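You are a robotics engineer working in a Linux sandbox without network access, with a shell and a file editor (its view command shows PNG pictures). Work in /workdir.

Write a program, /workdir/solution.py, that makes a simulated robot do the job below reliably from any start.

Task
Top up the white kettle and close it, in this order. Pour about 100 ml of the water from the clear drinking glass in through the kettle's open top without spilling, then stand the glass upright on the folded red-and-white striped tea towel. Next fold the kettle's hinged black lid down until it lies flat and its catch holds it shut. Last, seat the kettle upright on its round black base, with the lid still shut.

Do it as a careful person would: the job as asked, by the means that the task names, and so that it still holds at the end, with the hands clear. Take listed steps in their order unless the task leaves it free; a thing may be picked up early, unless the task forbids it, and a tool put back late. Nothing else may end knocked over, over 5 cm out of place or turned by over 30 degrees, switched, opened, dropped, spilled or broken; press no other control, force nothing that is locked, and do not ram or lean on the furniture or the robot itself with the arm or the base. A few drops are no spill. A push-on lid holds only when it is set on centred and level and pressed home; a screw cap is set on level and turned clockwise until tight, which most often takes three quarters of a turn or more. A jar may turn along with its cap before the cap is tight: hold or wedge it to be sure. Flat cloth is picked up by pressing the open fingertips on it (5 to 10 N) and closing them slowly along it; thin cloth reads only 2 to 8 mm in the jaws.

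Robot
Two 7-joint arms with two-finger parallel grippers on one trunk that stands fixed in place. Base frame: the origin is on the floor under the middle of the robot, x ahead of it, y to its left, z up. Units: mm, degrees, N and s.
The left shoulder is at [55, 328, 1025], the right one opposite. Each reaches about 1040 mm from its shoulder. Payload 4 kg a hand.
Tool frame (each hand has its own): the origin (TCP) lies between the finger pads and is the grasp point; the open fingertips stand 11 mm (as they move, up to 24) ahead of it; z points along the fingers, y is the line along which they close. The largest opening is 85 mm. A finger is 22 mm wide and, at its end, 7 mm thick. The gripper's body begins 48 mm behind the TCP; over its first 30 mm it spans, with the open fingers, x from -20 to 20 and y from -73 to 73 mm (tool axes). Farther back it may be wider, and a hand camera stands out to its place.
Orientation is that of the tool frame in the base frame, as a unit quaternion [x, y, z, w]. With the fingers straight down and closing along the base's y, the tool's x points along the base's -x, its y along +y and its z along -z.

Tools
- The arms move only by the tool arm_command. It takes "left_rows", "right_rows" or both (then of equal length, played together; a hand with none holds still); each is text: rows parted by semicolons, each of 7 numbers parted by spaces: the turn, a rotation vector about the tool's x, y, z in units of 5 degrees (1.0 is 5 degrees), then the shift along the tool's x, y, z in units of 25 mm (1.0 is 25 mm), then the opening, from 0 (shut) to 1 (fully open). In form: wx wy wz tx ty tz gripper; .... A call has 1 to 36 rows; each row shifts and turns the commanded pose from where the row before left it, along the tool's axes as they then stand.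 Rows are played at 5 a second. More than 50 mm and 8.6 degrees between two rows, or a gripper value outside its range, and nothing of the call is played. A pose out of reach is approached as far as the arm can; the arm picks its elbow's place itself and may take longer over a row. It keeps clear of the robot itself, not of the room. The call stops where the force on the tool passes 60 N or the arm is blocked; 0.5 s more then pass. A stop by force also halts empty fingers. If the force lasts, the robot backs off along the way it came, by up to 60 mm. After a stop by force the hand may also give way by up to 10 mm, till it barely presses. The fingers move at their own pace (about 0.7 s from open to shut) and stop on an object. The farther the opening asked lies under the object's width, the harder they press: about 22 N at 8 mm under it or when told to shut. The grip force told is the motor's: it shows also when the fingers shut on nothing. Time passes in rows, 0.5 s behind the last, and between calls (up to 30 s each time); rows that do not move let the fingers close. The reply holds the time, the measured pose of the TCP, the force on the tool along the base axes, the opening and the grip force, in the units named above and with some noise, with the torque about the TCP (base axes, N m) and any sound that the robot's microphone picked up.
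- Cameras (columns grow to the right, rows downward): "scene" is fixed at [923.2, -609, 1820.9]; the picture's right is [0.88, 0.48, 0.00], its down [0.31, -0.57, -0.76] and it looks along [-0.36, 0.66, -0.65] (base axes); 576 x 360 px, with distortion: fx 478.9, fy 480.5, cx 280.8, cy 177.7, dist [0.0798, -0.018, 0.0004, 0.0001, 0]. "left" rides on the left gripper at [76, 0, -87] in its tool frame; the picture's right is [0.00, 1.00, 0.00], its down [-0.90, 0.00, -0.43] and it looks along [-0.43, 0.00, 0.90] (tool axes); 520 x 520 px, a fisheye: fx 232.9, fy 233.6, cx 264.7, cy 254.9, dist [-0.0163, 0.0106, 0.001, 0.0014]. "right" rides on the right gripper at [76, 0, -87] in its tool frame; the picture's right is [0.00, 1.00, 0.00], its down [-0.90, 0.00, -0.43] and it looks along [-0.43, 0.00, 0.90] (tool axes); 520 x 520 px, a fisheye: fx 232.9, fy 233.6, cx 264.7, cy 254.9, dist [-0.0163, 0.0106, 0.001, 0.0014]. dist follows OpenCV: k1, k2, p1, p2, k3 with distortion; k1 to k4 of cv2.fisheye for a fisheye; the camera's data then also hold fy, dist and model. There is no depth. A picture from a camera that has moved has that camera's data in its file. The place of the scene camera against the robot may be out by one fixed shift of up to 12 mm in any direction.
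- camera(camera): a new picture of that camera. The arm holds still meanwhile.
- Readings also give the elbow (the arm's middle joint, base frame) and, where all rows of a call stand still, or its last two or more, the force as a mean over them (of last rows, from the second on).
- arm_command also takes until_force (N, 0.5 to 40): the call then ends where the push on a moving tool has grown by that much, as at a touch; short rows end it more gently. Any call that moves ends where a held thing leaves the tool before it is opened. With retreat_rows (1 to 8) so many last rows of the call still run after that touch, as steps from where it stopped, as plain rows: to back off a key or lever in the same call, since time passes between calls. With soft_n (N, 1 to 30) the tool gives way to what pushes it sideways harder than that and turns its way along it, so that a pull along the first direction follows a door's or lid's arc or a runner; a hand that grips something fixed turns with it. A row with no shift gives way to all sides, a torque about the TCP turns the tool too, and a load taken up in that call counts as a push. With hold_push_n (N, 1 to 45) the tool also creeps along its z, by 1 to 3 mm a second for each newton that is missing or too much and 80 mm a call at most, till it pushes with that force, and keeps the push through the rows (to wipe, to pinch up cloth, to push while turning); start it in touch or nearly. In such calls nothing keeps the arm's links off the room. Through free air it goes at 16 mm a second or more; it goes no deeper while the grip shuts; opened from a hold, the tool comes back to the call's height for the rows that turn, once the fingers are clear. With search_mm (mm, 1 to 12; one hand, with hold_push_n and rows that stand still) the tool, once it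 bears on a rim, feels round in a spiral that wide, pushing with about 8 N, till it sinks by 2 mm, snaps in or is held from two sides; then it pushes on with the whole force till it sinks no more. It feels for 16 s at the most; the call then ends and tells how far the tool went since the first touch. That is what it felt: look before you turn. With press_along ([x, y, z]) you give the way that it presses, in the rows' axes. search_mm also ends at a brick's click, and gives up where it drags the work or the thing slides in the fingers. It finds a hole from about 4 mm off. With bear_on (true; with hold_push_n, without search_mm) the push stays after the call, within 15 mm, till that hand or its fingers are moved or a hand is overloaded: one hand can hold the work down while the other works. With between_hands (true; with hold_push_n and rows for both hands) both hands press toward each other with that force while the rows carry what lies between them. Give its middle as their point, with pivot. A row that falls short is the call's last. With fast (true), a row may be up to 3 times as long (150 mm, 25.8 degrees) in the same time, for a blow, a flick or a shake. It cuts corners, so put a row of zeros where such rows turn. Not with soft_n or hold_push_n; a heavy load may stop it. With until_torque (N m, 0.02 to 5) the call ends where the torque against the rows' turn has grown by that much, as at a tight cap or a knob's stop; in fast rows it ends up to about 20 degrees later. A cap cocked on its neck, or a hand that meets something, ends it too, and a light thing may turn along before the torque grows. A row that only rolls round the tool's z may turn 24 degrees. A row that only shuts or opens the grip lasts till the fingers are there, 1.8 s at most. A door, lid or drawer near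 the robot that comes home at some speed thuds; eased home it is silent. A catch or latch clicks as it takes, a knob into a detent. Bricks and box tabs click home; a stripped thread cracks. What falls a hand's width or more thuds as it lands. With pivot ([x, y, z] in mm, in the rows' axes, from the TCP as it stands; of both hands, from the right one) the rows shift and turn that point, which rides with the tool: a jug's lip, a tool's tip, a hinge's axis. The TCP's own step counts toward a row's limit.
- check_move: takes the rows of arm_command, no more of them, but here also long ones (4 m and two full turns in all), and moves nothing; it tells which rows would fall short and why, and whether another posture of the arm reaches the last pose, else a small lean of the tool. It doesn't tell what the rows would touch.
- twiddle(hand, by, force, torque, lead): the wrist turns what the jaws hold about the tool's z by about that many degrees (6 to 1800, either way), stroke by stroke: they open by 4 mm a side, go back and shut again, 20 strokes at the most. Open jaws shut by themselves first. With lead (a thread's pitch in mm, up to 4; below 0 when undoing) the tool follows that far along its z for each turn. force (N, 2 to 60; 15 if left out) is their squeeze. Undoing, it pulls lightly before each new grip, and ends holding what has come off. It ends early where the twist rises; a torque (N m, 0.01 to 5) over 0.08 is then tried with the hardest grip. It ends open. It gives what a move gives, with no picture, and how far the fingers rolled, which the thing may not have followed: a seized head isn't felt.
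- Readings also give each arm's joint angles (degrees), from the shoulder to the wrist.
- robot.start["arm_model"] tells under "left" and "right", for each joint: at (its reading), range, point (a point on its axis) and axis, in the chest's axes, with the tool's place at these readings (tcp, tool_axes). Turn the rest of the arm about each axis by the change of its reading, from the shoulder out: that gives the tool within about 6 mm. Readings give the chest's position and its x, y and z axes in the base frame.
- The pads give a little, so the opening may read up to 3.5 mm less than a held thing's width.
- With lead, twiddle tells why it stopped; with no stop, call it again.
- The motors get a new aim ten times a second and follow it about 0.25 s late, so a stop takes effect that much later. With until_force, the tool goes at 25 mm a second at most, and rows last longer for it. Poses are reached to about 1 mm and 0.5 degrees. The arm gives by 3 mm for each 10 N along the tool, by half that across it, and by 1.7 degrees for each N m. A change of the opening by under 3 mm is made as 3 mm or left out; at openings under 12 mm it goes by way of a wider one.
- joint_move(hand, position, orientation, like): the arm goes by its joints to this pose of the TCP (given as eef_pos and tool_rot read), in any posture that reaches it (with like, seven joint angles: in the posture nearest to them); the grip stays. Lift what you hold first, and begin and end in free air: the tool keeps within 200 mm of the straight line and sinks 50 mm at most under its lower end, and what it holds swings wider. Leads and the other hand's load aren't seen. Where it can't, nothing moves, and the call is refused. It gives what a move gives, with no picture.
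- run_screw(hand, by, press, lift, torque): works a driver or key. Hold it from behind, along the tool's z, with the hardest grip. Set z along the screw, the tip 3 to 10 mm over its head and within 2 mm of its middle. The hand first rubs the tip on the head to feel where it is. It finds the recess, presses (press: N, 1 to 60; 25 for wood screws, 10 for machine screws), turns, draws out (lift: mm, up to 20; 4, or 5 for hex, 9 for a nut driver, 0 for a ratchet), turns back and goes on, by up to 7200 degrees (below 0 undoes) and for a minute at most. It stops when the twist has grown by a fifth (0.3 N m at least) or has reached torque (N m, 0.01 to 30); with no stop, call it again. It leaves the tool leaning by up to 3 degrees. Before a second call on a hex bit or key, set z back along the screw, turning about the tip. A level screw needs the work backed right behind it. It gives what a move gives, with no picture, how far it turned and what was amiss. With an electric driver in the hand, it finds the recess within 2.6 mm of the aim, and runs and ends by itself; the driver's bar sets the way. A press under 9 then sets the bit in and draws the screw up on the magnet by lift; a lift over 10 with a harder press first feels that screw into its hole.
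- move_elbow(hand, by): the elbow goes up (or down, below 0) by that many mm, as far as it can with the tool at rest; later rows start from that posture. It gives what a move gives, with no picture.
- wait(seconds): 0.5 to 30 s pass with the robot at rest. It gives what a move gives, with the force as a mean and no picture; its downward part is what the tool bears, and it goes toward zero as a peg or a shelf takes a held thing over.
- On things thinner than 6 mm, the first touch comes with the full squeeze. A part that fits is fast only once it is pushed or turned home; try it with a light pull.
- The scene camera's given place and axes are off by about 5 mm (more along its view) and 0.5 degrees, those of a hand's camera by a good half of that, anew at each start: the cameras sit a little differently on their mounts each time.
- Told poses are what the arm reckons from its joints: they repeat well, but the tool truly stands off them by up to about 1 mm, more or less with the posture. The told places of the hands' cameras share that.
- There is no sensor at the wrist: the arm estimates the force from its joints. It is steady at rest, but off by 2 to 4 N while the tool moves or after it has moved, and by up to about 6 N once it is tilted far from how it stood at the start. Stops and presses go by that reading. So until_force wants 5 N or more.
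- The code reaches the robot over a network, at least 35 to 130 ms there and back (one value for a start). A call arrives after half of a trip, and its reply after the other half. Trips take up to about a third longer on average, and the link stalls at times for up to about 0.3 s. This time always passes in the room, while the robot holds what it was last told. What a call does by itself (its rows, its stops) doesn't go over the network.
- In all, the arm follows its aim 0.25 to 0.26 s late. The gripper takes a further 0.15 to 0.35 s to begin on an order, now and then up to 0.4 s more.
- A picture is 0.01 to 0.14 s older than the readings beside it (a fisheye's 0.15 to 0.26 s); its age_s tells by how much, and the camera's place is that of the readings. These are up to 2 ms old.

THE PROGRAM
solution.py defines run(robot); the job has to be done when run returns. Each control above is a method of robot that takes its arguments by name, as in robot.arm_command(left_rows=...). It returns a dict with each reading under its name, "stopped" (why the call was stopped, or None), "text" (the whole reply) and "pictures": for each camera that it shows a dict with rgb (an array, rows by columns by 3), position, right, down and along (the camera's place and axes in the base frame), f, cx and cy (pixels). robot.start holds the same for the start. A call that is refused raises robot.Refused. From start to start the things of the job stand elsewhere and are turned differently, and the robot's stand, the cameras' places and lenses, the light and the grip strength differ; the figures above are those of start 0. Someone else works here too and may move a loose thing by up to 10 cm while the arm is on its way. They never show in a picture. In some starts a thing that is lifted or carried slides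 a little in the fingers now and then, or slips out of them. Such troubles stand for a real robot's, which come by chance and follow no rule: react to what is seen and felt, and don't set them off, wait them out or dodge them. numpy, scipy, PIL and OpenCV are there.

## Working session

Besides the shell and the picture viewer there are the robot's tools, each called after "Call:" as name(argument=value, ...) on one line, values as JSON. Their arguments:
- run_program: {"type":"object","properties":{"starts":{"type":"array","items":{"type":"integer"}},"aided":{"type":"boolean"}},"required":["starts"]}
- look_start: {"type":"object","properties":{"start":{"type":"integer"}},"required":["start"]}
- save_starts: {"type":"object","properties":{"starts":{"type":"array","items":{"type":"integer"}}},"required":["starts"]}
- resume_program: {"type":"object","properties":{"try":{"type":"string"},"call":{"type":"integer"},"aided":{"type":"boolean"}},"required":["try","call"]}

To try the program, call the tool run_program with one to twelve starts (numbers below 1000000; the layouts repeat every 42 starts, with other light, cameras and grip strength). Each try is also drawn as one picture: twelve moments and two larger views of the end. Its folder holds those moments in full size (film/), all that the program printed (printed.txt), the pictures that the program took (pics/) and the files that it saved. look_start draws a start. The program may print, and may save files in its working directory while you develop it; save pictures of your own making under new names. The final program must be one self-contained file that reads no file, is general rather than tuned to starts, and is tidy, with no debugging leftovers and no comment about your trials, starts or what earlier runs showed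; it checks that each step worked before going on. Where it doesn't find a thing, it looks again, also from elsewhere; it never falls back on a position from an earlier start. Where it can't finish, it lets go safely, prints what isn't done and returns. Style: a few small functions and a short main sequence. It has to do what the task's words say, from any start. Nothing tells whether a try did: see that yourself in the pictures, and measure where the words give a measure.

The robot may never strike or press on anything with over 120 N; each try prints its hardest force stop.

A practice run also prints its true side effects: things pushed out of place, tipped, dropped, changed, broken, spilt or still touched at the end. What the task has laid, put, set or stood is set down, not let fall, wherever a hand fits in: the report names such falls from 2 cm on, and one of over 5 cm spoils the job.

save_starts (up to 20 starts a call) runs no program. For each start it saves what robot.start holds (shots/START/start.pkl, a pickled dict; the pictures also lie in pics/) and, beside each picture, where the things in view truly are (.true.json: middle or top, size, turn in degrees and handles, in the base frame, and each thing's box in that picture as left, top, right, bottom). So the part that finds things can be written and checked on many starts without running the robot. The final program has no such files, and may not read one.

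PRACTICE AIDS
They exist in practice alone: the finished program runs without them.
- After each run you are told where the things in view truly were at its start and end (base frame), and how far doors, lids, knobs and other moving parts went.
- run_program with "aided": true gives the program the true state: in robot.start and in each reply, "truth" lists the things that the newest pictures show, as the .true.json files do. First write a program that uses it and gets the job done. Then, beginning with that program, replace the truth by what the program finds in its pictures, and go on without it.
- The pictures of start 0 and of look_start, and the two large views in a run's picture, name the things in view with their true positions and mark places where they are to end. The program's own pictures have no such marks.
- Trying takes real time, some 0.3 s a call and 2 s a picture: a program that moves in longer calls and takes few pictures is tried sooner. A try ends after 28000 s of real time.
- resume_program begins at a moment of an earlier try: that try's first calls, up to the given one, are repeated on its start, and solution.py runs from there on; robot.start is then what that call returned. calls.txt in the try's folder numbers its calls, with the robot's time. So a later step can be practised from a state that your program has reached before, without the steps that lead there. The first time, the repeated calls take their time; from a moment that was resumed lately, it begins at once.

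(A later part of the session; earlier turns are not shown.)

```bash
cd /workdir/dev; cat p4.py
```

```text
# ---------------------------------------------------------------- the steps

PORTION = 100.0


def overlook(arm, middle):
    """Raise the arm over the worktop; gives three pictures from its hand and one of the scene."""
    raised, views, pictures = arm.pose, overview(arm, middle), []
    raised[:3, 3] = arm.shoulder + 300 * heading(bearing(raised[:3, 3] - arm.shoulder)) + 255 * UP
    arm.go([raised])
    arm.unwind(arm.postures(views[0][None], 0, np.zeros(7))[0])
    for view in views:
        arm.go([view])
        pictures.append(arm.look())
    return [hand for hand, _ in pictures] + [pictures[-1][1]]


def calibrate(arm, pictures, plane):
    """Learn from the granite how the cameras sit and show colours; gives the corrected pictures and the bare granite."""
    errors = camera_errors(pictures, plane)
    kinds = [0, 0, 0, 1]
    pictures = [Picture(picture.data, picture.body, errors[kind]) for picture, kind in zip(pictures, kinds)]
    bare = bare_worktop(pictures[:3], plane)
    spots = plane[bare][None, ::7]
    colours = [picture.sample(cv2.blur(picture.colour, (7, 7)), spots)[picture.sees(spots, NO_SPHERES)] for picture in pictures]
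    learnt = [(errors[0], np.median(np.vstack(colours[:3]), 0)), (errors[1], np.median(colours[3], 0))]
    arm.cameras = dict(zip(arm.cameras, learnt))
    return [Picture(picture.data, picture.body, *learnt[kind]) for picture, kind in zip(pictures, kinds)], bare


def find_all(arm, world, pictures, middle):
    """Find the things; while some are hidden, look behind the kettle and around the worktop."""
    for turn in (0, 60, -60, 180):
        if discover(pictures, world):
            return
        kettle = world.get("kettle", pose(middle))[:3, 3]
        spot = kettle + 160 * heading(bearing(kettle - pictures[0].eye) + turn) + 40 * UP
        if turn and set(SEEN) - set(world) <= set(BYSTANDERS):
            return
        print(' again', end='')
        if go_to(arm, world, view_plans(world, spot)) is not None:
            pictures.append(arm.look()[0])
    raise Unfinished("not all things can be found")


def survey(robot):
    """Choose the arm that is nearer to the work, and find the walls and the things."""
    middle = worktop_middle(Picture(robot.start["pictures"]["scene"]))
    arm, idle = sorted((Arm(robot, hand) for hand in ("left", "right")),
                       key=lambda arm: np.linalg.norm(arm.shoulder - middle))
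    arm.other = idle
    plane = middle + grid(*[np.arange(-600, 600, 2.5)] * 2, [0])[:, :, 0]
    pictures, bare = calibrate(arm, overlook(arm, middle), plane)
    normals, distances = find_walls(plane, bare, arm.shoulder)
    tiles = plane[::24, ::24].reshape(-1, 3)
    tiles = tiles[(cKDTree(plane[bare][::5]).query(tiles)[0] < 240) & np.all(tiles @ normals.T < distances + 10, 1)]
    idle_limbs = line([*idle.chain(idle.joints)[1][1:], idle.pose[:3, 3]], 25)
    own_body = np.vstack([*(idle_limbs[:, None] + 5.5 * STAR), *(MAST[:, None] + 4 * STAR), arm.shoulder + COLUMN])
    world = World((normals, distances), own_body, tiles)
    find_all(arm, world, pictures, middle)
    footprints = np.vstack([placed(world[name], SHAPES[name]) for name in world if name not in BYSTANDERS])
    world.walls = normals, np.maximum(distances, np.max(footprints @ normals.T, 0) + 2)
    world.found = dict(world)
    return arm, world


def travel(arm, world, plan, lean):
    """Go to the plan's start; if need be, the empty hand first unwinds its wrist high over the worktop."""
    room, start = Room(arm, world, (), arm.load, arm.width), (arm.pose, arm.lean)
    legs = room.route(start, arm.joints, plan, lean)
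    if not legs and not arm.load:
        yaw = bearing(world["kettle"][:3, 3] + world["towel"][:3, 3] - 2 * arm.shoulder)
        rests = {bend: arm.senses * [yaw, 8, 0, 90, 0, bend, 0] for bend in (-20, 20)}
        for rest in rests.values():
            legs = legs or room.route((arm.chain(rest)[0], 0), rest, plan, lean)
            if legs:
                break
        rising = legs and room.route(start, arm.joints, [arm.chain(rests[np.copysign(20, arm.joints[5])])[0]], 0)
        if not rising:
            print(' cannot', end='')
            return False
        print(' unwind', end='')
        for leg in rising:
            arm.take(*leg)
        arm.unwind(rests[np.copysign(20, arm.joints[5])])
        arm.take([arm.chain(rest)[0]], [rest])
    for leg in legs or ():
        arm.take(*leg)
    print(' cannot' if legs is None else '', end='')
    return legs is not None


def go_to(arm, world, plans, touched=(), to_hold=None):
    """Go to the start of the best plan that can be reached; gives its key, or None."""
    room = Room(arm, world, touched, arm.load or to_hold, arm.width)
    for key, lean in itertools.islice(ranked(room, plans, arm.pose), 12):
        with contextlib.suppress(arm.robot.Refused):
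            if travel(arm, world, plans[key], lean):
                return key
    return None


def look_for(arm, world, name):
    """Look for a thing from several places around the one where it was last seen, and at last all over the worktop."""
    pictures = []
    for spot in world[name][:3, 3] + ring(120, 40, 4):
        if go_to(arm, world, view_plans(world, spot, arm.load)) is not None:
            if observe(arm, world, name):
                return
            pictures += arm.look()
    for score, place in search(pictures, world, name, world.tiles):
        if score > 2 * SEEN[name] and is_free(world, place):
            world[name] = place
            return
    raise Unfinished(f"the {name} cannot be found")


def approach(arm, world, name, planner, touching=True, to_hold=None):
    """Go to the start of the best plan and look at the thing from there; plan anew if something has moved.

    The open lid falls at a touch, so the kettle is first looked at from farther off.
    """
    if name == "kettle" and world.lid_angle and go_to(arm, world, from_afar(planner()), (name,) * touching) is not None:
        observe(arm, world, name)
    for attempt in range(5):
        key, before = go_to(arm, world, planner(), (name,) * touching, to_hold), world.but()
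        if key is None:
            raise NoWay(f"there is no clear way to the {name}")
        if not observe(arm, world, name) and not attempt and not arm.hooks:
            look_for(arm, world, name)
        elif all(displacement(other, before[other], world[other]) < 15 for other in before if other != arm.holding):
            plans = planner()
            if key in plans:
                return key, plans[key]
    raise Unfinished(f"the {name} does not stay in its place")


def inspect(arm, world, name):
    approach(arm, world, name, lambda: view_plans(world, world[name][:3, 3] + 20 * UP), touching=False)


def arrange_kettle(arm, world, score):
    """Slide and turn the kettle, stroke by stroke, if that makes room for the steps to come."""
    for _ in range(8):
        stroke = next_stroke(arm, world, score)
        if stroke is None:
            return
        print(' arrange', np.round([apart(stroke, np.eye(4))[0], turn_of(stroke)[2]]), end='')
        arm.grip(PINCH_OPENING)
        try:
            _, plan = approach(arm, world, "kettle", lambda: pinch_plans(world, world["kettle"] @ stroke))
        except NoWay:
            return
        arm.follow(plan[:2], 15, until_force=15)
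        if apart(arm.pose, plan[1])[0] < 5 and 3 < arm.grip(0) < 28:
            arm.guide(plan[1:-1])
            world["kettle"] = world["kettle"] @ stroke
            plan.reverse()
        arm.grip(PINCH_OPENING)
        arm.go(plan[:1], 15)
        observe(arm, world, "kettle")


def set_down(arm, expected):
    """Lower the tool until it bears at the expected height, or again and again above it."""
    for _ in range(3):
        arm.follow([pose(-8 * UP) @ expected], 3, until_force=8)
        if arm.pose[2, 3] < expected[2, 3] + 3:
            return
    print(' down %.1f' % (arm.pose[2, 3] - expected[2, 3]), end='')


def take_glass(arm, world):
    """Lift the glass; if it slides in the fingers as it comes up, set it down and take it anew."""
    unhindered = {pitch: glass_score(arm, world.but(kettle=pose(-1000 * UP)), pitch) for pitch in GLASS_GRIPS}
    pitch = max(GLASS_GRIPS, key=lambda pitch: unhindered[pitch] - pitch / 3)
    arrange_kettle(arm, world, lambda world: min(pour_score(arm, world, pitch),
                                                 ENOUGH + glass_score(arm, world, pitch) - unhindered[pitch]))
    arm.grip(OPEN)
    inspect(arm, world, "glass")
    for attempt in range(4):
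        _, plan = approach(arm, world, "glass", lambda: take_plans(world, glass_grip(pitch)))
        arm.go(plan[:2], 12)
        arm.load, arm.first_grip, world.fill = ("glass", glass_grip(pitch)), glass_grip(pitch), 0
        arm.taken_from = arm.pose @ arm.first_grip
        arm.grip(0)
        if arm.holds():
            arm.follow(plan[2:], 6)
        if arm.holds():
            observe(arm, world)
            if apart(arm.load[1], arm.first_grip)[0] < 12 or attempt > 1:
                return
            print(' regrasp', end='')
            set_down(arm, arm.taken_from @ np.linalg.inv(arm.load[1]))
        world["glass"], arm.load = arm.taken_from, None
        arm.grip(OPEN)
        arm.go(plan[:1], 15)
    raise Unfinished("the glass cannot be held")


def pour(arm, world):
    """Gauge the water, tilt the glass as far as keeps all but the portion, gauge again and top up if need be."""
    if not arm.load:
        take_glass(arm, world)
    (yaw, side), plan = approach(arm, world, "kettle", lambda: pour_plans(world, arm.load[1]), False)
    if arm.heard_click or not world.lid_angle:
        raise Unfinished("the kettle's lid is not open")

    def tilt(end, step):
        start = tilt_of(arm.load_pose)
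        tilts = np.linspace(start, end, 2 + int(abs(end - start) / step))[1:]
        arm.glide([pouring(world, arm.load[1], yaw, side, angle) for angle in tilts], 20)

    def gauge(*tilts):
        for angle in tilts:
            tilt(angle, 6)
            track_load(arm, world, arm.look())
        return VOLUMES[world.fill.argmax()]

    try:
        left = gauge(0, 15, 30)
        aim = world.to_keep = world.to_keep or max(left - PORTION, 15)
        for _ in range(3):
            if left < world.to_keep + 10:
                break
            tilt(tilt_to_keep(aim), 2)
            arm.call("wait", seconds=2)
            world.fill = -np.abs(VOLUMES - world.to_keep)
            left = gauge(30, 10, 20, 30)
            aim -= left - world.to_keep
    finally:
        tilt(0, 6)
    arm.go(plan[:1], 20)
    poured = PORTION + world.to_keep - left
    if poured < 0.75 * PORTION:
        raise Unfinished(f"only {poured:.0f} ml were poured")
    print(f"About {poured:.0f} ml were poured.")


def stand_glass(arm, world):
    if not arm.load:
        take_glass(arm, world)
    _, plan = approach(arm, world, "towel", lambda: stand_plans(world, arm.load[1]))
    arm.go(plan[:2], 15)
    set_down(arm, plan[2])
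    world["glass"], arm.load = pose(TOWEL_TOP * UP) @ standing(arm.load_pose), None
    arm.grip(OPEN)
    arm.go(plan[3:], 12)
    if not observe(arm, world, "glass"):
        inspect(arm, world, "glass")
    if apart(world["glass"], world["towel"])[0] > 55:
        raise Unfinished("the glass does not stand on the towel")
    world.done_with = "glass", "towel"


def seat_scores(arm, world):
    return {side: seat_score(arm, world, kettle_grip(side))[0] for side in (1, -1)}


def draw_base(arm, world):
    """Draw the base a little nearer, if the arm is too weak to hold the kettle over it."""
    if max(seat_scores(arm, world).values()) < 0 and apart(world["base"], world.found["base"])[0] < 10:
        pull = 35 * heading(bearing(arm.shoulder - world["base"][:3, 3]))
        print(' draw', end='')
        arm.grip(0)
        with contextlib.suppress(NoWay):
            arm.go(approach(arm, world, "base", lambda: draw_plans(world, pull))[1], 5)
            world["base"] = pose(pull) @ world["base"]
            observe(arm, world, "base")


def best_side(arm, world):
    """Make the kettle ready for shutting and lifting, and tell from which side to hook its handle."""
    draw_base(arm, world)
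    seats = seat_scores(arm, world)

    def carry_score(world, side):
        return ENOUGH if world.seated else min(hook_score(arm, world, side), ENOUGH + seats[side] - max(seats.values()))

    print(' seats', np.round(list(seats.values())), end='')
    arrange_kettle(arm, world, lambda world: min(lid_score(arm, world), max(carry_score(world, side) for side in seats)))
    return max(seats, key=lambda side: carry_score(world, side))


def shut_lid(arm, world):
    """Push the lid down until its catch clicks and it is seen to stay flat."""
    best_side(arm, world)
    arm.grip(0)
    for _ in range(3):
        _, plan = approach(arm, world, "kettle", lambda: lid_plans(world))
        arm.follow(plan[:-2], 12)
        set_down(arm, plan[-2])
        arm.go(plan[-1:])
        world.lid_angle = 0 if arm.heard_click else world.lid_angle
        observe(arm, world, "kettle")
        if arm.heard_click and not world.lid_angle:
            return
    if world.lid_angle:
        raise Unfinished("the lid does not stay shut")


def hook_kettle(arm, world, side):
    """Hook the handle and lift the kettle. Tells whether it hangs as it should; if not, it is down again."""
    arm.grip(OPEN)
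    inspect(arm, world, "kettle")
    grip = kettle_grip(side)
    _, plan = approach(arm, world, "kettle", lambda: {side: hook_plan(world, side)}, to_hold=("kettle", grip))
    arm.go(plan[:2], 12)
    arm.tare, arm.taken_from = arm.tare + arm.weight, world["kettle"]
    arm.go(plan[2:3], 5)
    arm.grip(HOOK_OPENING)
    arm.load = "kettle", grip @ pose((-5, 9 * side, 4), (side, 3, 2 * side))
    arm.follow([pose(22 * UP) @ plan[2]], 4)
    print(' lift %.0f' % arm.weight, end='')
    if arm.weight > 8:
        arm.go(plan[3:], 6)
        observe(arm, world)
        if apart(arm.load[1], grip)[1] < 18:
            return True
    arm.go(plan[2:3], 4)
    return False


def lower_kettle(arm, world):
    """Bring the kettle down into the base, and up and down again while it ends off the middle.

    A cord across the dish draws the base aside, and tilts the kettle so that its foot slides to the high side.
    """
    if arm.aloft:
        short = seat_score(arm, world, arm.load[1])[1]
        print(' short', short, end='')
        arm.go(approach(arm, world, "base", lambda: seat_plans(arm, world, arm.load[1], short))[1][:2], 6)
    yaw, landed = bearing(arm.pose[:3, 2]), arm.taken_from
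    for attempt in range(4):
        if attempt:
            arm.follow([pose(26 * UP) @ arm.pose], 3)
        observe(arm, world, "base")
        if world.off_centre > 12:
            arm.follow([pose(14 * UP) @ seating(world, arm.load[1], yaw)], 3)
            observe(arm, world, "base")
        to_low_side = 60 * landed[:3, 2] * [1, 1, 0]
        arm.follow([pose(rise * UP + to_low_side) @ seating(world, arm.load[1], yaw) for rise in (14, -6)], 2)
        observe(arm, world, "base")
        landed = world["kettle"]
        print(' off', (world["kettle"] - world["base"])[:3, 3], landed[:2, 2] * 57, 'F%.0f' % arm.weight, end='')
        if world.misfit < 7 + attempt:
            return


def unhook(arm, world):
    """Let the kettle stand where it is, and draw the hand out of its handle."""
    side = min((1, -1), key=lambda side: apart(kettle_grip(side), arm.load[1])[1])
    arm.follow([pose(-5 * UP) @ arm.pose], 3)
    observe(arm, world)
    away, low = hook_plan(world, side)[:2]
    world["kettle"], arm.load, arm.opening = world.resting("kettle", world["kettle"]), None, OPEN
    arm.go([low, low, away], 6)
    observe(arm, world, "kettle")


def carry_kettle(arm, world):
    side = best_side(arm, world)
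    if not world.seated:
        if hook_kettle(arm, world, side):
            lower_kettle(arm, world)
            world.allowance += 1.5
        unhook(arm, world)


def seat_kettle(arm, world):
    """Carry the kettle to its base, until it is seen to sit there with its lid shut."""
    for tries_left in (3, 2, 1, 0):
        arm.grip(OPEN)
        if world.over_base:
            inspect(arm, world, "kettle")
            observe(arm, world, "base")
            print(' final', (world["kettle"] - world["base"])[:2, 3], end='')
        else:
            inspect(arm, world, "base")
        if world.lid_angle:
            shut_lid(arm, world)
        if world.seated:
            return
        if tries_left:
            carry_kettle(arm, world)
    raise Unfinished("the kettle does not sit on its base")


def let_go(arm, world):
    """Set a load down, where it came from if it is up in the air; then open the hand, back off and look."""
    if arm.load and arm.holds() and arm.aloft:
        down = arm.taken_from @ np.linalg.inv(arm.load[1])
        with contextlib.suppress(Unfinished):
            go_to(arm, world, {"back": [pose(60 * UP) @ down, down]}, ("base",))
    if arm.load and arm.holds():
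        down = standing(arm.load_pose) @ np.linalg.inv(arm.load[1])
        arm.follow([pose(10 * UP) @ down], 5, until_force=20)
        set_down(arm, down)
        if arm.hooks:
            return unhook(arm, world)
    if arm.load:
        world[arm.holding], arm.load = world.resting(arm.holding, arm.load_pose), None
    arm.grip(max(arm.opening, PINCH_OPENING) if arm.width < 50 else OPEN)
    back = arm.pose @ pose(-70 * UP)
    arm.follow([back, pose(30 * UP) @ back], 10)
    observe(arm, world)


def attempt(step, arm, world):
    """Do a step, with further goes after trouble. Tells whether it is done."""
    for _ in range(3):
        try:
            step(arm, world)
            return True
        except (Unfinished, arm.robot.Refused) as trouble:
            print(f"Trouble: {trouble}.")
            with contextlib.suppress(Unfinished, arm.robot.Refused):
                let_go(arm, world)
    return False


STEPS = {pour: "pouring the water", stand_glass: "standing the glass on the towel",
         shut_lid: "shutting the lid", seat_kettle: "seating the kettle on its base"}


def run(robot):
    to_do = list(STEPS)
    try:
        arm, world = survey(robot)
        while to_do and attempt(to_do[0], arm, world):
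            del to_do[0]
    except (Unfinished, robot.Refused) as trouble:
        print(f"Trouble: {trouble}.")
    print("Not done: " + ", ".join(STEPS[step] for step in to_do) + "." if to_do else "All done.")
```

```bash
cd /workdir/dev; cat p1.py p2a.py p2b.py
```

```text
"""Top up the kettle from the glass, stand the glass on the towel, shut the lid, seat the kettle.

Units are mm and degrees. A pose is a 4 x 4 matrix in the base frame. A thing's own frame has its
origin under the middle of its foot and z up; the kettle's x points to its handle.
"""
import contextlib
import copy
import functools
import heapq
import itertools

import cv2
import numpy as np
from scipy.ndimage import binary_erosion
from scipy.optimize import least_squares
from scipy.spatial import cKDTree
from scipy.spatial.transform import Rotation

UP = np.array([0.0, 0.0, 1.0])
WORKTOP, LOW = 910.0, 50.0
OPEN = 85.0
UPPER_ARM, FOREARM, HAND = 420.0, 314.0, 310.0


class Unfinished(Exception):
    """A step could not be done."""


class NoWay(Unfinished):
    """None of the plans for a move is clear."""


# ---------------------------------------------------------------- geometry

def heading(yaw):
    return np.array([np.cos(np.radians(yaw)), np.sin(np.radians(yaw)), 0.0])


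def bearing(vector):
    return np.degrees(np.arctan2(vector[1], vector[0]))


def tilt_of(transform):
    return np.degrees(np.arccos(min(transform[2, 2], 1)))


def unit(vectors):
    return vectors / (np.linalg.norm(vectors, axis=-1, keepdims=True) + 1e-12)


def pose(point=(0, 0, 0), turn=(0, 0, 0)):
    """The pose at a point, turned by a rotation vector."""
    result = np.eye(4)
    result[:3, :3], result[:3, 3] = cv2.Rodrigues(np.radians(np.array(turn, float)))[0], point
    return result


def turn_of(transform):
    return np.degrees(Rotation.from_matrix(transform[:3, :3]).as_rotvec())


def tool(point, yaw, pitch, roll=0):
    """A tool pose that points along yaw, pitched down, with the camera on top before the roll."""
    return pose(point, yaw * UP) @ pose(turn=(0, 90 + pitch, 0)) @ pose(turn=(180 + roll) * UP)


def standing(place):
    """The upright pose on the worktop under a pose."""
    return pose([*place[:2, 3], WORKTOP], bearing(place[:3, 0]) * UP)


def turned(transform, turn, about):
    return pose(about, turn) @ pose(-about) @ transform


def placed(transform, points):
    """Points of a frame in the outer frame; a stack of poses gives a stack of point sets."""
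    return points @ transform[..., :3, :3].swapaxes(-1, -2) + transform[..., None, :3, 3]


def carried(transform, spheres):
    """Spheres, as rows of centre and radius, in the outer frame."""
    return np.c_[placed(transform, spheres[:, :3]), spheres[:, 3]]


def blend(poses, mm, degrees, least=1):
    """The straight way through the poses, in steps no longer than given."""
    steps = [poses[0]]
    for a, b in zip(poses, poses[1:]):
        shift, turn = b[:3, 3] - a[:3, 3], turn_of(b @ np.linalg.inv(a))
        count = int(np.ceil(max(np.linalg.norm(shift) / mm, np.linalg.norm(turn) / degrees, least, 1)))
        for part in np.arange(1, count + 1) / count:
            steps.append(pose(part * shift) @ turned(a, part * turn, a[:3, 3]))
    return np.array(steps)


def apart(a, b):
    """The distance and the angle between two poses."""
    return np.linalg.norm(b[:3, 3] - a[:3, 3]), np.linalg.norm(turn_of(b @ np.linalg.inv(a)))


def wrist_of(poses):
    return poses[..., :3, 3] - HAND * poses[..., :3, 2]


def line(corners, step=10):
    corners = np.array(corners, float)
    return np.vstack([np.linspace(a, b, 1 + int(np.linalg.norm(b - a) / step), endpoint=False)
                      for a, b in zip(corners, corners[1:])] + [corners[-1]])


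def ring(radius, height, count):
    angles = np.linspace(0, 2 * np.pi, count, endpoint=False)
    return np.column_stack([radius * np.cos(angles), radius * np.sin(angles), np.full(count, height)])


def lathe(*profile, step=10):
    """Points on a round surface with the given (radius, height) profile."""
    return np.vstack([ring(r, z, 1 + int(2 * np.pi * r / step)) for r, z in line(profile, step)])


def grid(*axes):
    return np.stack(np.meshgrid(*axes, indexing="ij"), -1).astype(float)


def ball_joint(rotations, last):
    """The angles about z, y and z that give each rotation, going on from the last angles without a jump."""
    first = np.degrees(np.arctan2(rotations[:, 1, 2], rotations[:, 0, 2]))
    third = np.degrees(np.arctan2(rotations[:, 2, 1], -rotations[:, 2, 0]))
    flips = np.unwrap([last[0], *first], period=180)[1:] - first
    second = np.degrees(np.arccos(rotations[:, 2, 2].clip(-1, 1))) * np.cos(np.radians(flips))
    return np.column_stack([first + flips, second, np.unwrap([last[2], *(third + flips)], period=360)[1:]])


# ---------------------------------------------------------------- the arm

class Arm:
    def __init__(self, robot, hand):
        self.robot, self.hand, self.reply = robot, hand, robot.start
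        self.model = robot.start["arm_model"][hand]
        self.chest = np.array(robot.start["chest position"])
        self.shoulder = self.chain(self.joints)[1][1]
        upright = np.linalg.inv(self.chain(np.zeros(7))[0])
        self.senses = np.sign([turn_of(self.chain(joints)[0] @ upright).sum() for joints in np.eye(7)])
        self.opening, self.tare = OPEN, 0.0
        self.cameras = {hand: (), "scene": ()}
        self.other = None
        self.heard_click = False
        self.load = self.first_grip = self.taken_from = None

    def call(self, control, **arguments):
        self.reply = getattr(self.robot, control)(**arguments)
        self.heard_click |= "click" in self.reply["text"]

    def read(self, name):
        return np.array(self.reply[f"{self.hand}_{name}"])

    @property
    def joints(self):
        return self.read("joint angles")

    @property
    def width(self):
        return self.read("gripper_width")

    @property
    def weight(self):
        return -self.read("ft_force")[2] - self.tare

    @property
    def holding(self):
        return self.load and self.load[0]

    @property
    def hooks(self):
        return self.holding == "kettle"

    @property
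    def pose(self):
        return pose(self.read("eef_pos"), np.degrees(Rotation.from_quat(self.read("tool_rot")).as_rotvec()))

    @property
    def load_pose(self):
        return self.pose @ self.load[1]

    @property
    def aloft(self):
        return self.load_pose[2, 3] > WORKTOP + LOW

    def chain(self, joints):
        """The tool's pose and a point of each joint at the given joint angles."""
        motion, points = pose(self.chest), []
        for angle, at, point, axis in zip(joints, *(self.model[key] for key in ("at", "point", "axis"))):
            points.append((motion @ [*point, 1])[:3])
            motion = motion @ turned(np.eye(4), (angle - at) * unit(np.array(axis)), np.array(point))
        rest = pose(self.model["tcp"])
        rest[:3, :3] = np.transpose(self.model["tool_axes"])
        return motion @ rest, np.array(points)

    @property
    def body(self):
        """Spheres that cover the arm and its hand."""
        limb = line([self.shoulder, self.read("elbow"), wrist_of(self.pose)], 50)
        return np.vstack([np.insert(limb, 3, 60, axis=1), carried(self.pose, hand_spheres(self.width)) + [0, 0, 0, 10]])

    def elbow_for(self, wrists, lean):
        """Where the elbow stands when it leans that far to the right of straight up."""
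        span = np.linalg.norm(wrists - self.shoulder, axis=-1, keepdims=True)
        out = (wrists - self.shoulder) / span
        right = unit(np.cross(out, UP))
        along = np.minimum((UPPER_ARM ** 2 - FOREARM ** 2 + span ** 2) / (2 * span), UPPER_ARM)
        side = np.cos(np.radians(lean)) * np.cross(right, out) + np.sin(np.radians(lean)) * right
        return self.shoulder + along * out + np.sqrt(UPPER_ARM ** 2 - along ** 2) * side

    @property
    def lean(self):
        leans = np.arange(-120, 121, 10)
        return leans[np.linalg.norm(self.elbow_for(wrist_of(self.pose), leans[:, None]) - self.read("elbow"), axis=1).argmin()]

    def postures(self, poses, leans, joints):
        """The joint angles for close tool poses and their leans, going on from the given angles."""
        wrists = wrist_of(poses)
        elbows = self.elbow_for(wrists, leans)
        upper, fore = unit(elbows - self.shoulder), unit(wrists - elbows)
        hinge = unit(np.cross(upper, fore))
        upper_axes, fore_axes = (np.stack([np.cross(hinge, limb), hinge, limb], -1) for limb in (upper, fore))
        hand, last = fore_axes.swapaxes(1, 2) @ poses[:, :3, :3] * [-1, -1, 1], joints * self.senses
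        bend = np.degrees(np.arccos(np.sum(upper * fore, 1)))
        return np.column_stack([ball_joint(upper_axes, last[:3]), bend, ball_joint(hand, last[4:])]) * self.senses

    def allows(self, postures):
        """Whether the joints keep some degrees from the ends of their ranges, or get no nearer to them."""
        low, high = np.transpose(self.model["range"]) + np.outer([1, -1], [10, 1, 50, 1, 10, 1, 10])
        return np.all((np.minimum(low, self.joints - 3) < postures) & (postures < np.maximum(high, self.joints + 3)))

    def take(self, poses, postures, step_size=20):
        """Go along a leg by the joints. Rows only fill in while the wrist is bent: else the elbow wanders in them."""
        last = self.joints
        for index, (step, joints) in enumerate(zip(poses, postures), 1):
            if index == len(poses) or (abs(joints[5]) > 5 and np.abs(postures[index] - last).max() > step_size):
                try:
                    self.call("joint_move", hand=self.hand, position=step[:3, 3].tolist(), like=joints.tolist(),
                              orientation=Rotation.from_matrix(step[:3, :3]).as_quat().tolist())
                    self.check(self.reply["stopped"])
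                except self.robot.Refused:
                    if last[5] * joints[5] < 20 * 20 or self.follow([step], 15, 4):
                        raise
                last = joints

    def guide(self, poses):
        """Go through the poses in small steps by the joints, with the elbow leaning as it does."""
        poses = blend(poses, 12, 4)
        self.take(poses[1:], self.postures(poses, self.lean, self.joints)[1:], 8)

    def unwind(self, end):
        """Go straight to a posture by the joints, in free air."""
        for joints in np.linspace(self.joints, end, 2 + int(np.abs(end - self.joints).max() / 45))[1:]:
            self.take([self.chain(joints)[0]], [joints])

    def rows(self, steps):
        moves = np.linalg.inv(steps[:-1]) @ steps[1:]
        rows = [np.r_[turn_of(move) / 5, move[:3, 3] / 25, self.opening / OPEN] for move in moves]
        return {f"{self.hand}_rows": ";".join(" ".join(f"{value:.4f}" for value in row) for row in rows)}

    def follow(self, poses, mm=40, degrees=7, **options):
        """Move through the poses. Gives the reason if the arm stopped early."""
        steps = blend([self.pose, *poses], mm, degrees)[1:]
        for first in range(0, len(steps), 35):
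            part = np.array([self.pose, *steps[first:first + 35]])
            self.call("arm_command", **self.rows(part), **options)
            if self.reply["stopped"] or "out of reach" in self.reply["text"]:
                return self.reply["stopped"] or "out of reach"
        return None

    def holds(self):
        """Whether the glass keeps the fingers apart, or the kettle weighs on them wherever it has to hang free."""
        return (self.weight > 6 or not self.aloft) if self.hooks else self.width > 62

    def check(self, stop=None):
        """A lost load is a failure; so is a stop, unless it was only for a load that shifted in the fingers."""
        if self.load and not self.holds():
            raise Unfinished(f"the {self.holding} has slipped from the hand")
        if stop and "left the tool" not in stop:
            raise Unfinished(f"the arm stopped: {stop}")

    def go(self, poses, mm=40, degrees=7):
        for goal in poses:
            for _ in range(4):
                stop = self.follow([goal], mm, degrees)
                self.check(stop)
                if not stop:
                    break

    def glide(self, poses, mm):
        """Move through close poses without a halt, unless the load shifts."""
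        for _ in range(4):
            stop = self.follow(poses, mm)
            self.check(stop)
            if not stop:
                return
            poses = poses[np.argmin([sum(apart(self.pose, step)) for step in poses]):]

    def grip(self, opening):
        """Set the opening and give the width that the fingers reached."""
        self.opening = opening
        self.follow([self.pose])
        return self.width

    def look(self):
        """The pictures of the hand's and the scene's camera, once the arm is at rest."""
        self.call("wait", seconds=0.7)
        body = np.vstack([self.body, self.other.body])
        return [Picture(self.robot.camera(camera=name)["pictures"][name], body, *learnt)
                for name, learnt in self.cameras.items()]


# ---------------------------------------------------------------- pictures

FISHEYE_ANGLE = 1.09
NO_SPHERES = np.zeros((0, 4))


def hidden(eye, points, spheres):
    """Whether each point lies behind one of the spheres."""
    rays, centres = points - eye, spheres[:, :3] - eye
    along = unit(rays) @ centres.T
    touching = np.sqrt(np.abs(np.sum(centres ** 2, 1) - spheres[:, 3] ** 2))
    return np.any((touching < along) & (along < np.linalg.norm(rays, axis=-1, keepdims=True)), -1)


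class Picture:
    """A picture with its camera's pose; the spheres of the robot's own body may block its view."""

    def __init__(self, data, body=NO_SPHERES, error=np.zeros(6), granite=0):
        self.data, self.granite = data, granite
        self.told = pose(data["position"])
        self.told[:3, :3] = np.column_stack([data["right"], data["down"], data["along"]])
        self.camera = self.told @ pose(error[:3], error[3:])
        self.eye = self.camera[:3, 3]
        self.body = body[np.linalg.norm(body[:, :3] - self.eye, axis=1) > body[:, 3]]
        self.colour = np.log(cv2.GaussianBlur(data["rgb"].astype(np.float32), (0, 0), 0.7) + 25)
        self.light = self.colour.mean(2)

    def project(self, points):
        x, y, z = np.moveaxis((points - self.eye) @ self.camera[:3, :3], -1, 0)
        k, off_axis = self.data["dist"], np.hypot(x, y) + 1e-9
        if self.data["model"] == "fisheye":
            angle = np.arctan2(off_axis, z)
            radius = np.where(angle < FISHEYE_ANGLE, angle * np.polyval([*k[::-1], 1], angle ** 2), 9)
        else:
            slope = np.minimum(off_axis / np.maximum(z, 1e-6), 1.5)
            radius = slope * np.polyval([k[4], k[1], k[0], 1], slope ** 2)
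        return np.stack([self.data["cx"] + self.data["f"] * radius * x / off_axis,
                         self.data["cy"] + self.data["fy"] * radius * y / off_axis], -1)

    def sample(self, image, points):
        """The image's values where rows of points appear; zero outside it."""
        return cv2.remap(image, self.project(points).astype(np.float32), None, cv2.INTER_LINEAR)

    def sees(self, points, spheres):
        """Whether each point is in the picture, and behind neither the robot nor one of the spheres."""
        pixels = self.project(points)
        inside = np.all((pixels > 3) & (pixels < np.subtract(self.light.shape[::-1], 4)), -1)
        return inside & ~hidden(self.eye, points, np.vstack([self.body, spheres]))

    def speckle(self):
        """How strongly each place is speckled like the granite, which reads about 1."""
        xx, yy, xy = (cv2.Sobel(self.light, -1, *order) for order in ((2, 0), (0, 2), (1, 1)))
        spots = cv2.medianBlur(np.clip(400 * np.sqrt(np.abs(xx * yy - xy * xy)), 0, 255).astype(np.uint8), 11)
        return spots.astype(np.float32) / np.percentile(spots, 96)

    def traits(self):
        """Brightness, redness and blueness of each place against the granite's, and its speckle."""
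        red, green, blue = np.moveaxis(cv2.GaussianBlur(self.colour, (0, 0), 1.5) - self.granite, -1, 0)
        return np.dstack([green, red - green, blue - green, self.speckle])

    def coolness(self):
        return 3 * (self.traits[..., 2] - self.traits[..., 1])

    def red_or_white(self):
        return self.traits[..., 0] + 2 * self.traits[..., 1]


def worktop_middle(scene):
    """The middle of the granite around the reddest patch, which is the towel."""
    plane = grid(np.arange(0, 1300, 5), np.arange(-1200, 1200, 5), [WORKTOP])[:, :, 0]
    _, redness, blueness, speckle = np.moveaxis(scene.sample(scene.traits, plane), -1, 0)
    granite = cv2.blur(speckle, (11, 11)) > 0.45
    red = cv2.blur(redness + np.minimum(blueness, 0), (21, 21)) * (cv2.blur(1.0 * granite, (61, 61)) > 0.15)
    towel = plane.reshape(-1, 3)[red.argmax()]
    return plane[granite & (np.linalg.norm(plane - towel, axis=2) < 550)].mean(0)


def overview(arm, middle):
    """Three tool poses high over the worktop that look at it from different sides."""
    yaw, distance = bearing(middle - arm.shoulder), np.hypot(*(middle - arm.shoulder)[:2])
    point = middle - 150 * heading(yaw) + 400 * UP
    pitch = np.interp(distance, [550, 770], [68, 45])
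    return [tool(point + 80 * side * heading(yaw + 90), yaw + 10 * side, pitch, -40 * side) for side in (0, -1, 1)]


def grain(picture, plane):
    """The fine pattern that the picture shows on the worktop's plane, with unit contrast."""
    flat = picture.sample(picture.light, plane)
    fine = cv2.GaussianBlur(flat, (0, 0), 1) - cv2.GaussianBlur(flat, (0, 0), 3)
    speckled = picture.sample(picture.speckle, plane) > 0.3
    return speckled * np.clip(fine / np.sqrt(cv2.GaussianBlur(fine ** 2, (0, 0), 3) + 1e-4), -2, 2)


def matches(first, second, plane):
    """Places on the plane where the two pictures show the same patch of granite."""
    a, b = grain(first, plane), grain(second, plane)
    pairs = []
    for row, column in itertools.product(range(26, len(a) - 26, 14), repeat=2):
        fit = cv2.matchTemplate(b[row - 26:row + 27, column - 26:column + 27],
                                a[row - 10:row + 11, column - 10:column + 11], cv2.TM_CCOEFF_NORMED)
        if fit.max() > 0.65 and np.sum(fit > 0.5 * fit.max()) < 22:
            fine = cv2.resize(fit, None, fx=9, fy=9, interpolation=cv2.INTER_CUBIC)
            shift = (np.array(np.unravel_index(fine.argmax(), fine.shape)) - 148) / 9
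            pairs.append([plane[row, column], plane[row, column] + (plane[1, 1] - plane[0, 0]) * [*shift, 0]])
    return np.reshape(pairs, (-1, 2, 3))


def camera_errors(pictures, plane):
    """How the hand's and the scene's camera sit off their told places: so that all views of the granite agree."""
    found = [(views, matches(*views, plane)) for views in itertools.combinations(pictures, 2)]

    def on_worktop(picture, points, errors):
        error = errors[:6] if picture.data["model"] == "fisheye" else errors[6:]
        camera = picture.told @ pose(error[:3], error[3:])
        rays = placed(camera @ np.linalg.inv(picture.told), points) - camera[:3, 3]
        return (camera[:3, 3] + rays * (WORKTOP - camera[2, 3]) / rays[:, 2:])[:, :2]

    def misfit(errors):
        gaps = [on_worktop(a, pairs[:, 0], errors) - on_worktop(b, pairs[:, 1], errors) for (a, b), pairs in found]
        return np.r_[np.vstack(gaps).ravel(), errors / np.repeat([3, 0.3, 9, 0.5], 3)]

    rough = least_squares(misfit, np.zeros(12), loss="cauchy", f_scale=5).x
    return least_squares(misfit, rough, loss="cauchy", f_scale=0.7).x.reshape(2, 6)


def bare_worktop(pictures, plane):
    """Where on the plane two pictures agree on the granite's pattern."""
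    grains = [grain(picture, plane) for picture in pictures]
    agreement = np.max([cv2.blur(a * b, (15, 15)) for a, b in itertools.combinations(grains, 2)], 0)
    return cv2.morphologyEx((agreement > 0.4).astype(np.uint8), cv2.MORPH_OPEN, np.ones((15, 15), np.uint8)) > 0


def find_walls(plane, bare, shoulder):
    """The worktop's two long edges that meet at a right angle away from the robot, as normals and distances."""
    normals = ring(1, 0, 720)
    outline = plane[bare & ~binary_erosion(bare, border_value=1)] @ normals.T
    edges = np.percentile(plane[bare][::9] @ normals.T, 98, axis=0) + np.arange(0, 60, 2)[:, None]
    votes = np.array([np.exp(-((outline - edge) / 6) ** 2).sum(0) for edge in edges])
    length, distance = votes.max(0), edges[votes.argmax(0), np.arange(len(normals))]
    length[normals @ shoulder > distance] = 0
    corner = np.argmax(length + np.roll(length, 180))
    walls = [wall for wall in (corner, corner - 180) if length[wall] > 20]
    return normals[walls], distance[walls]
```

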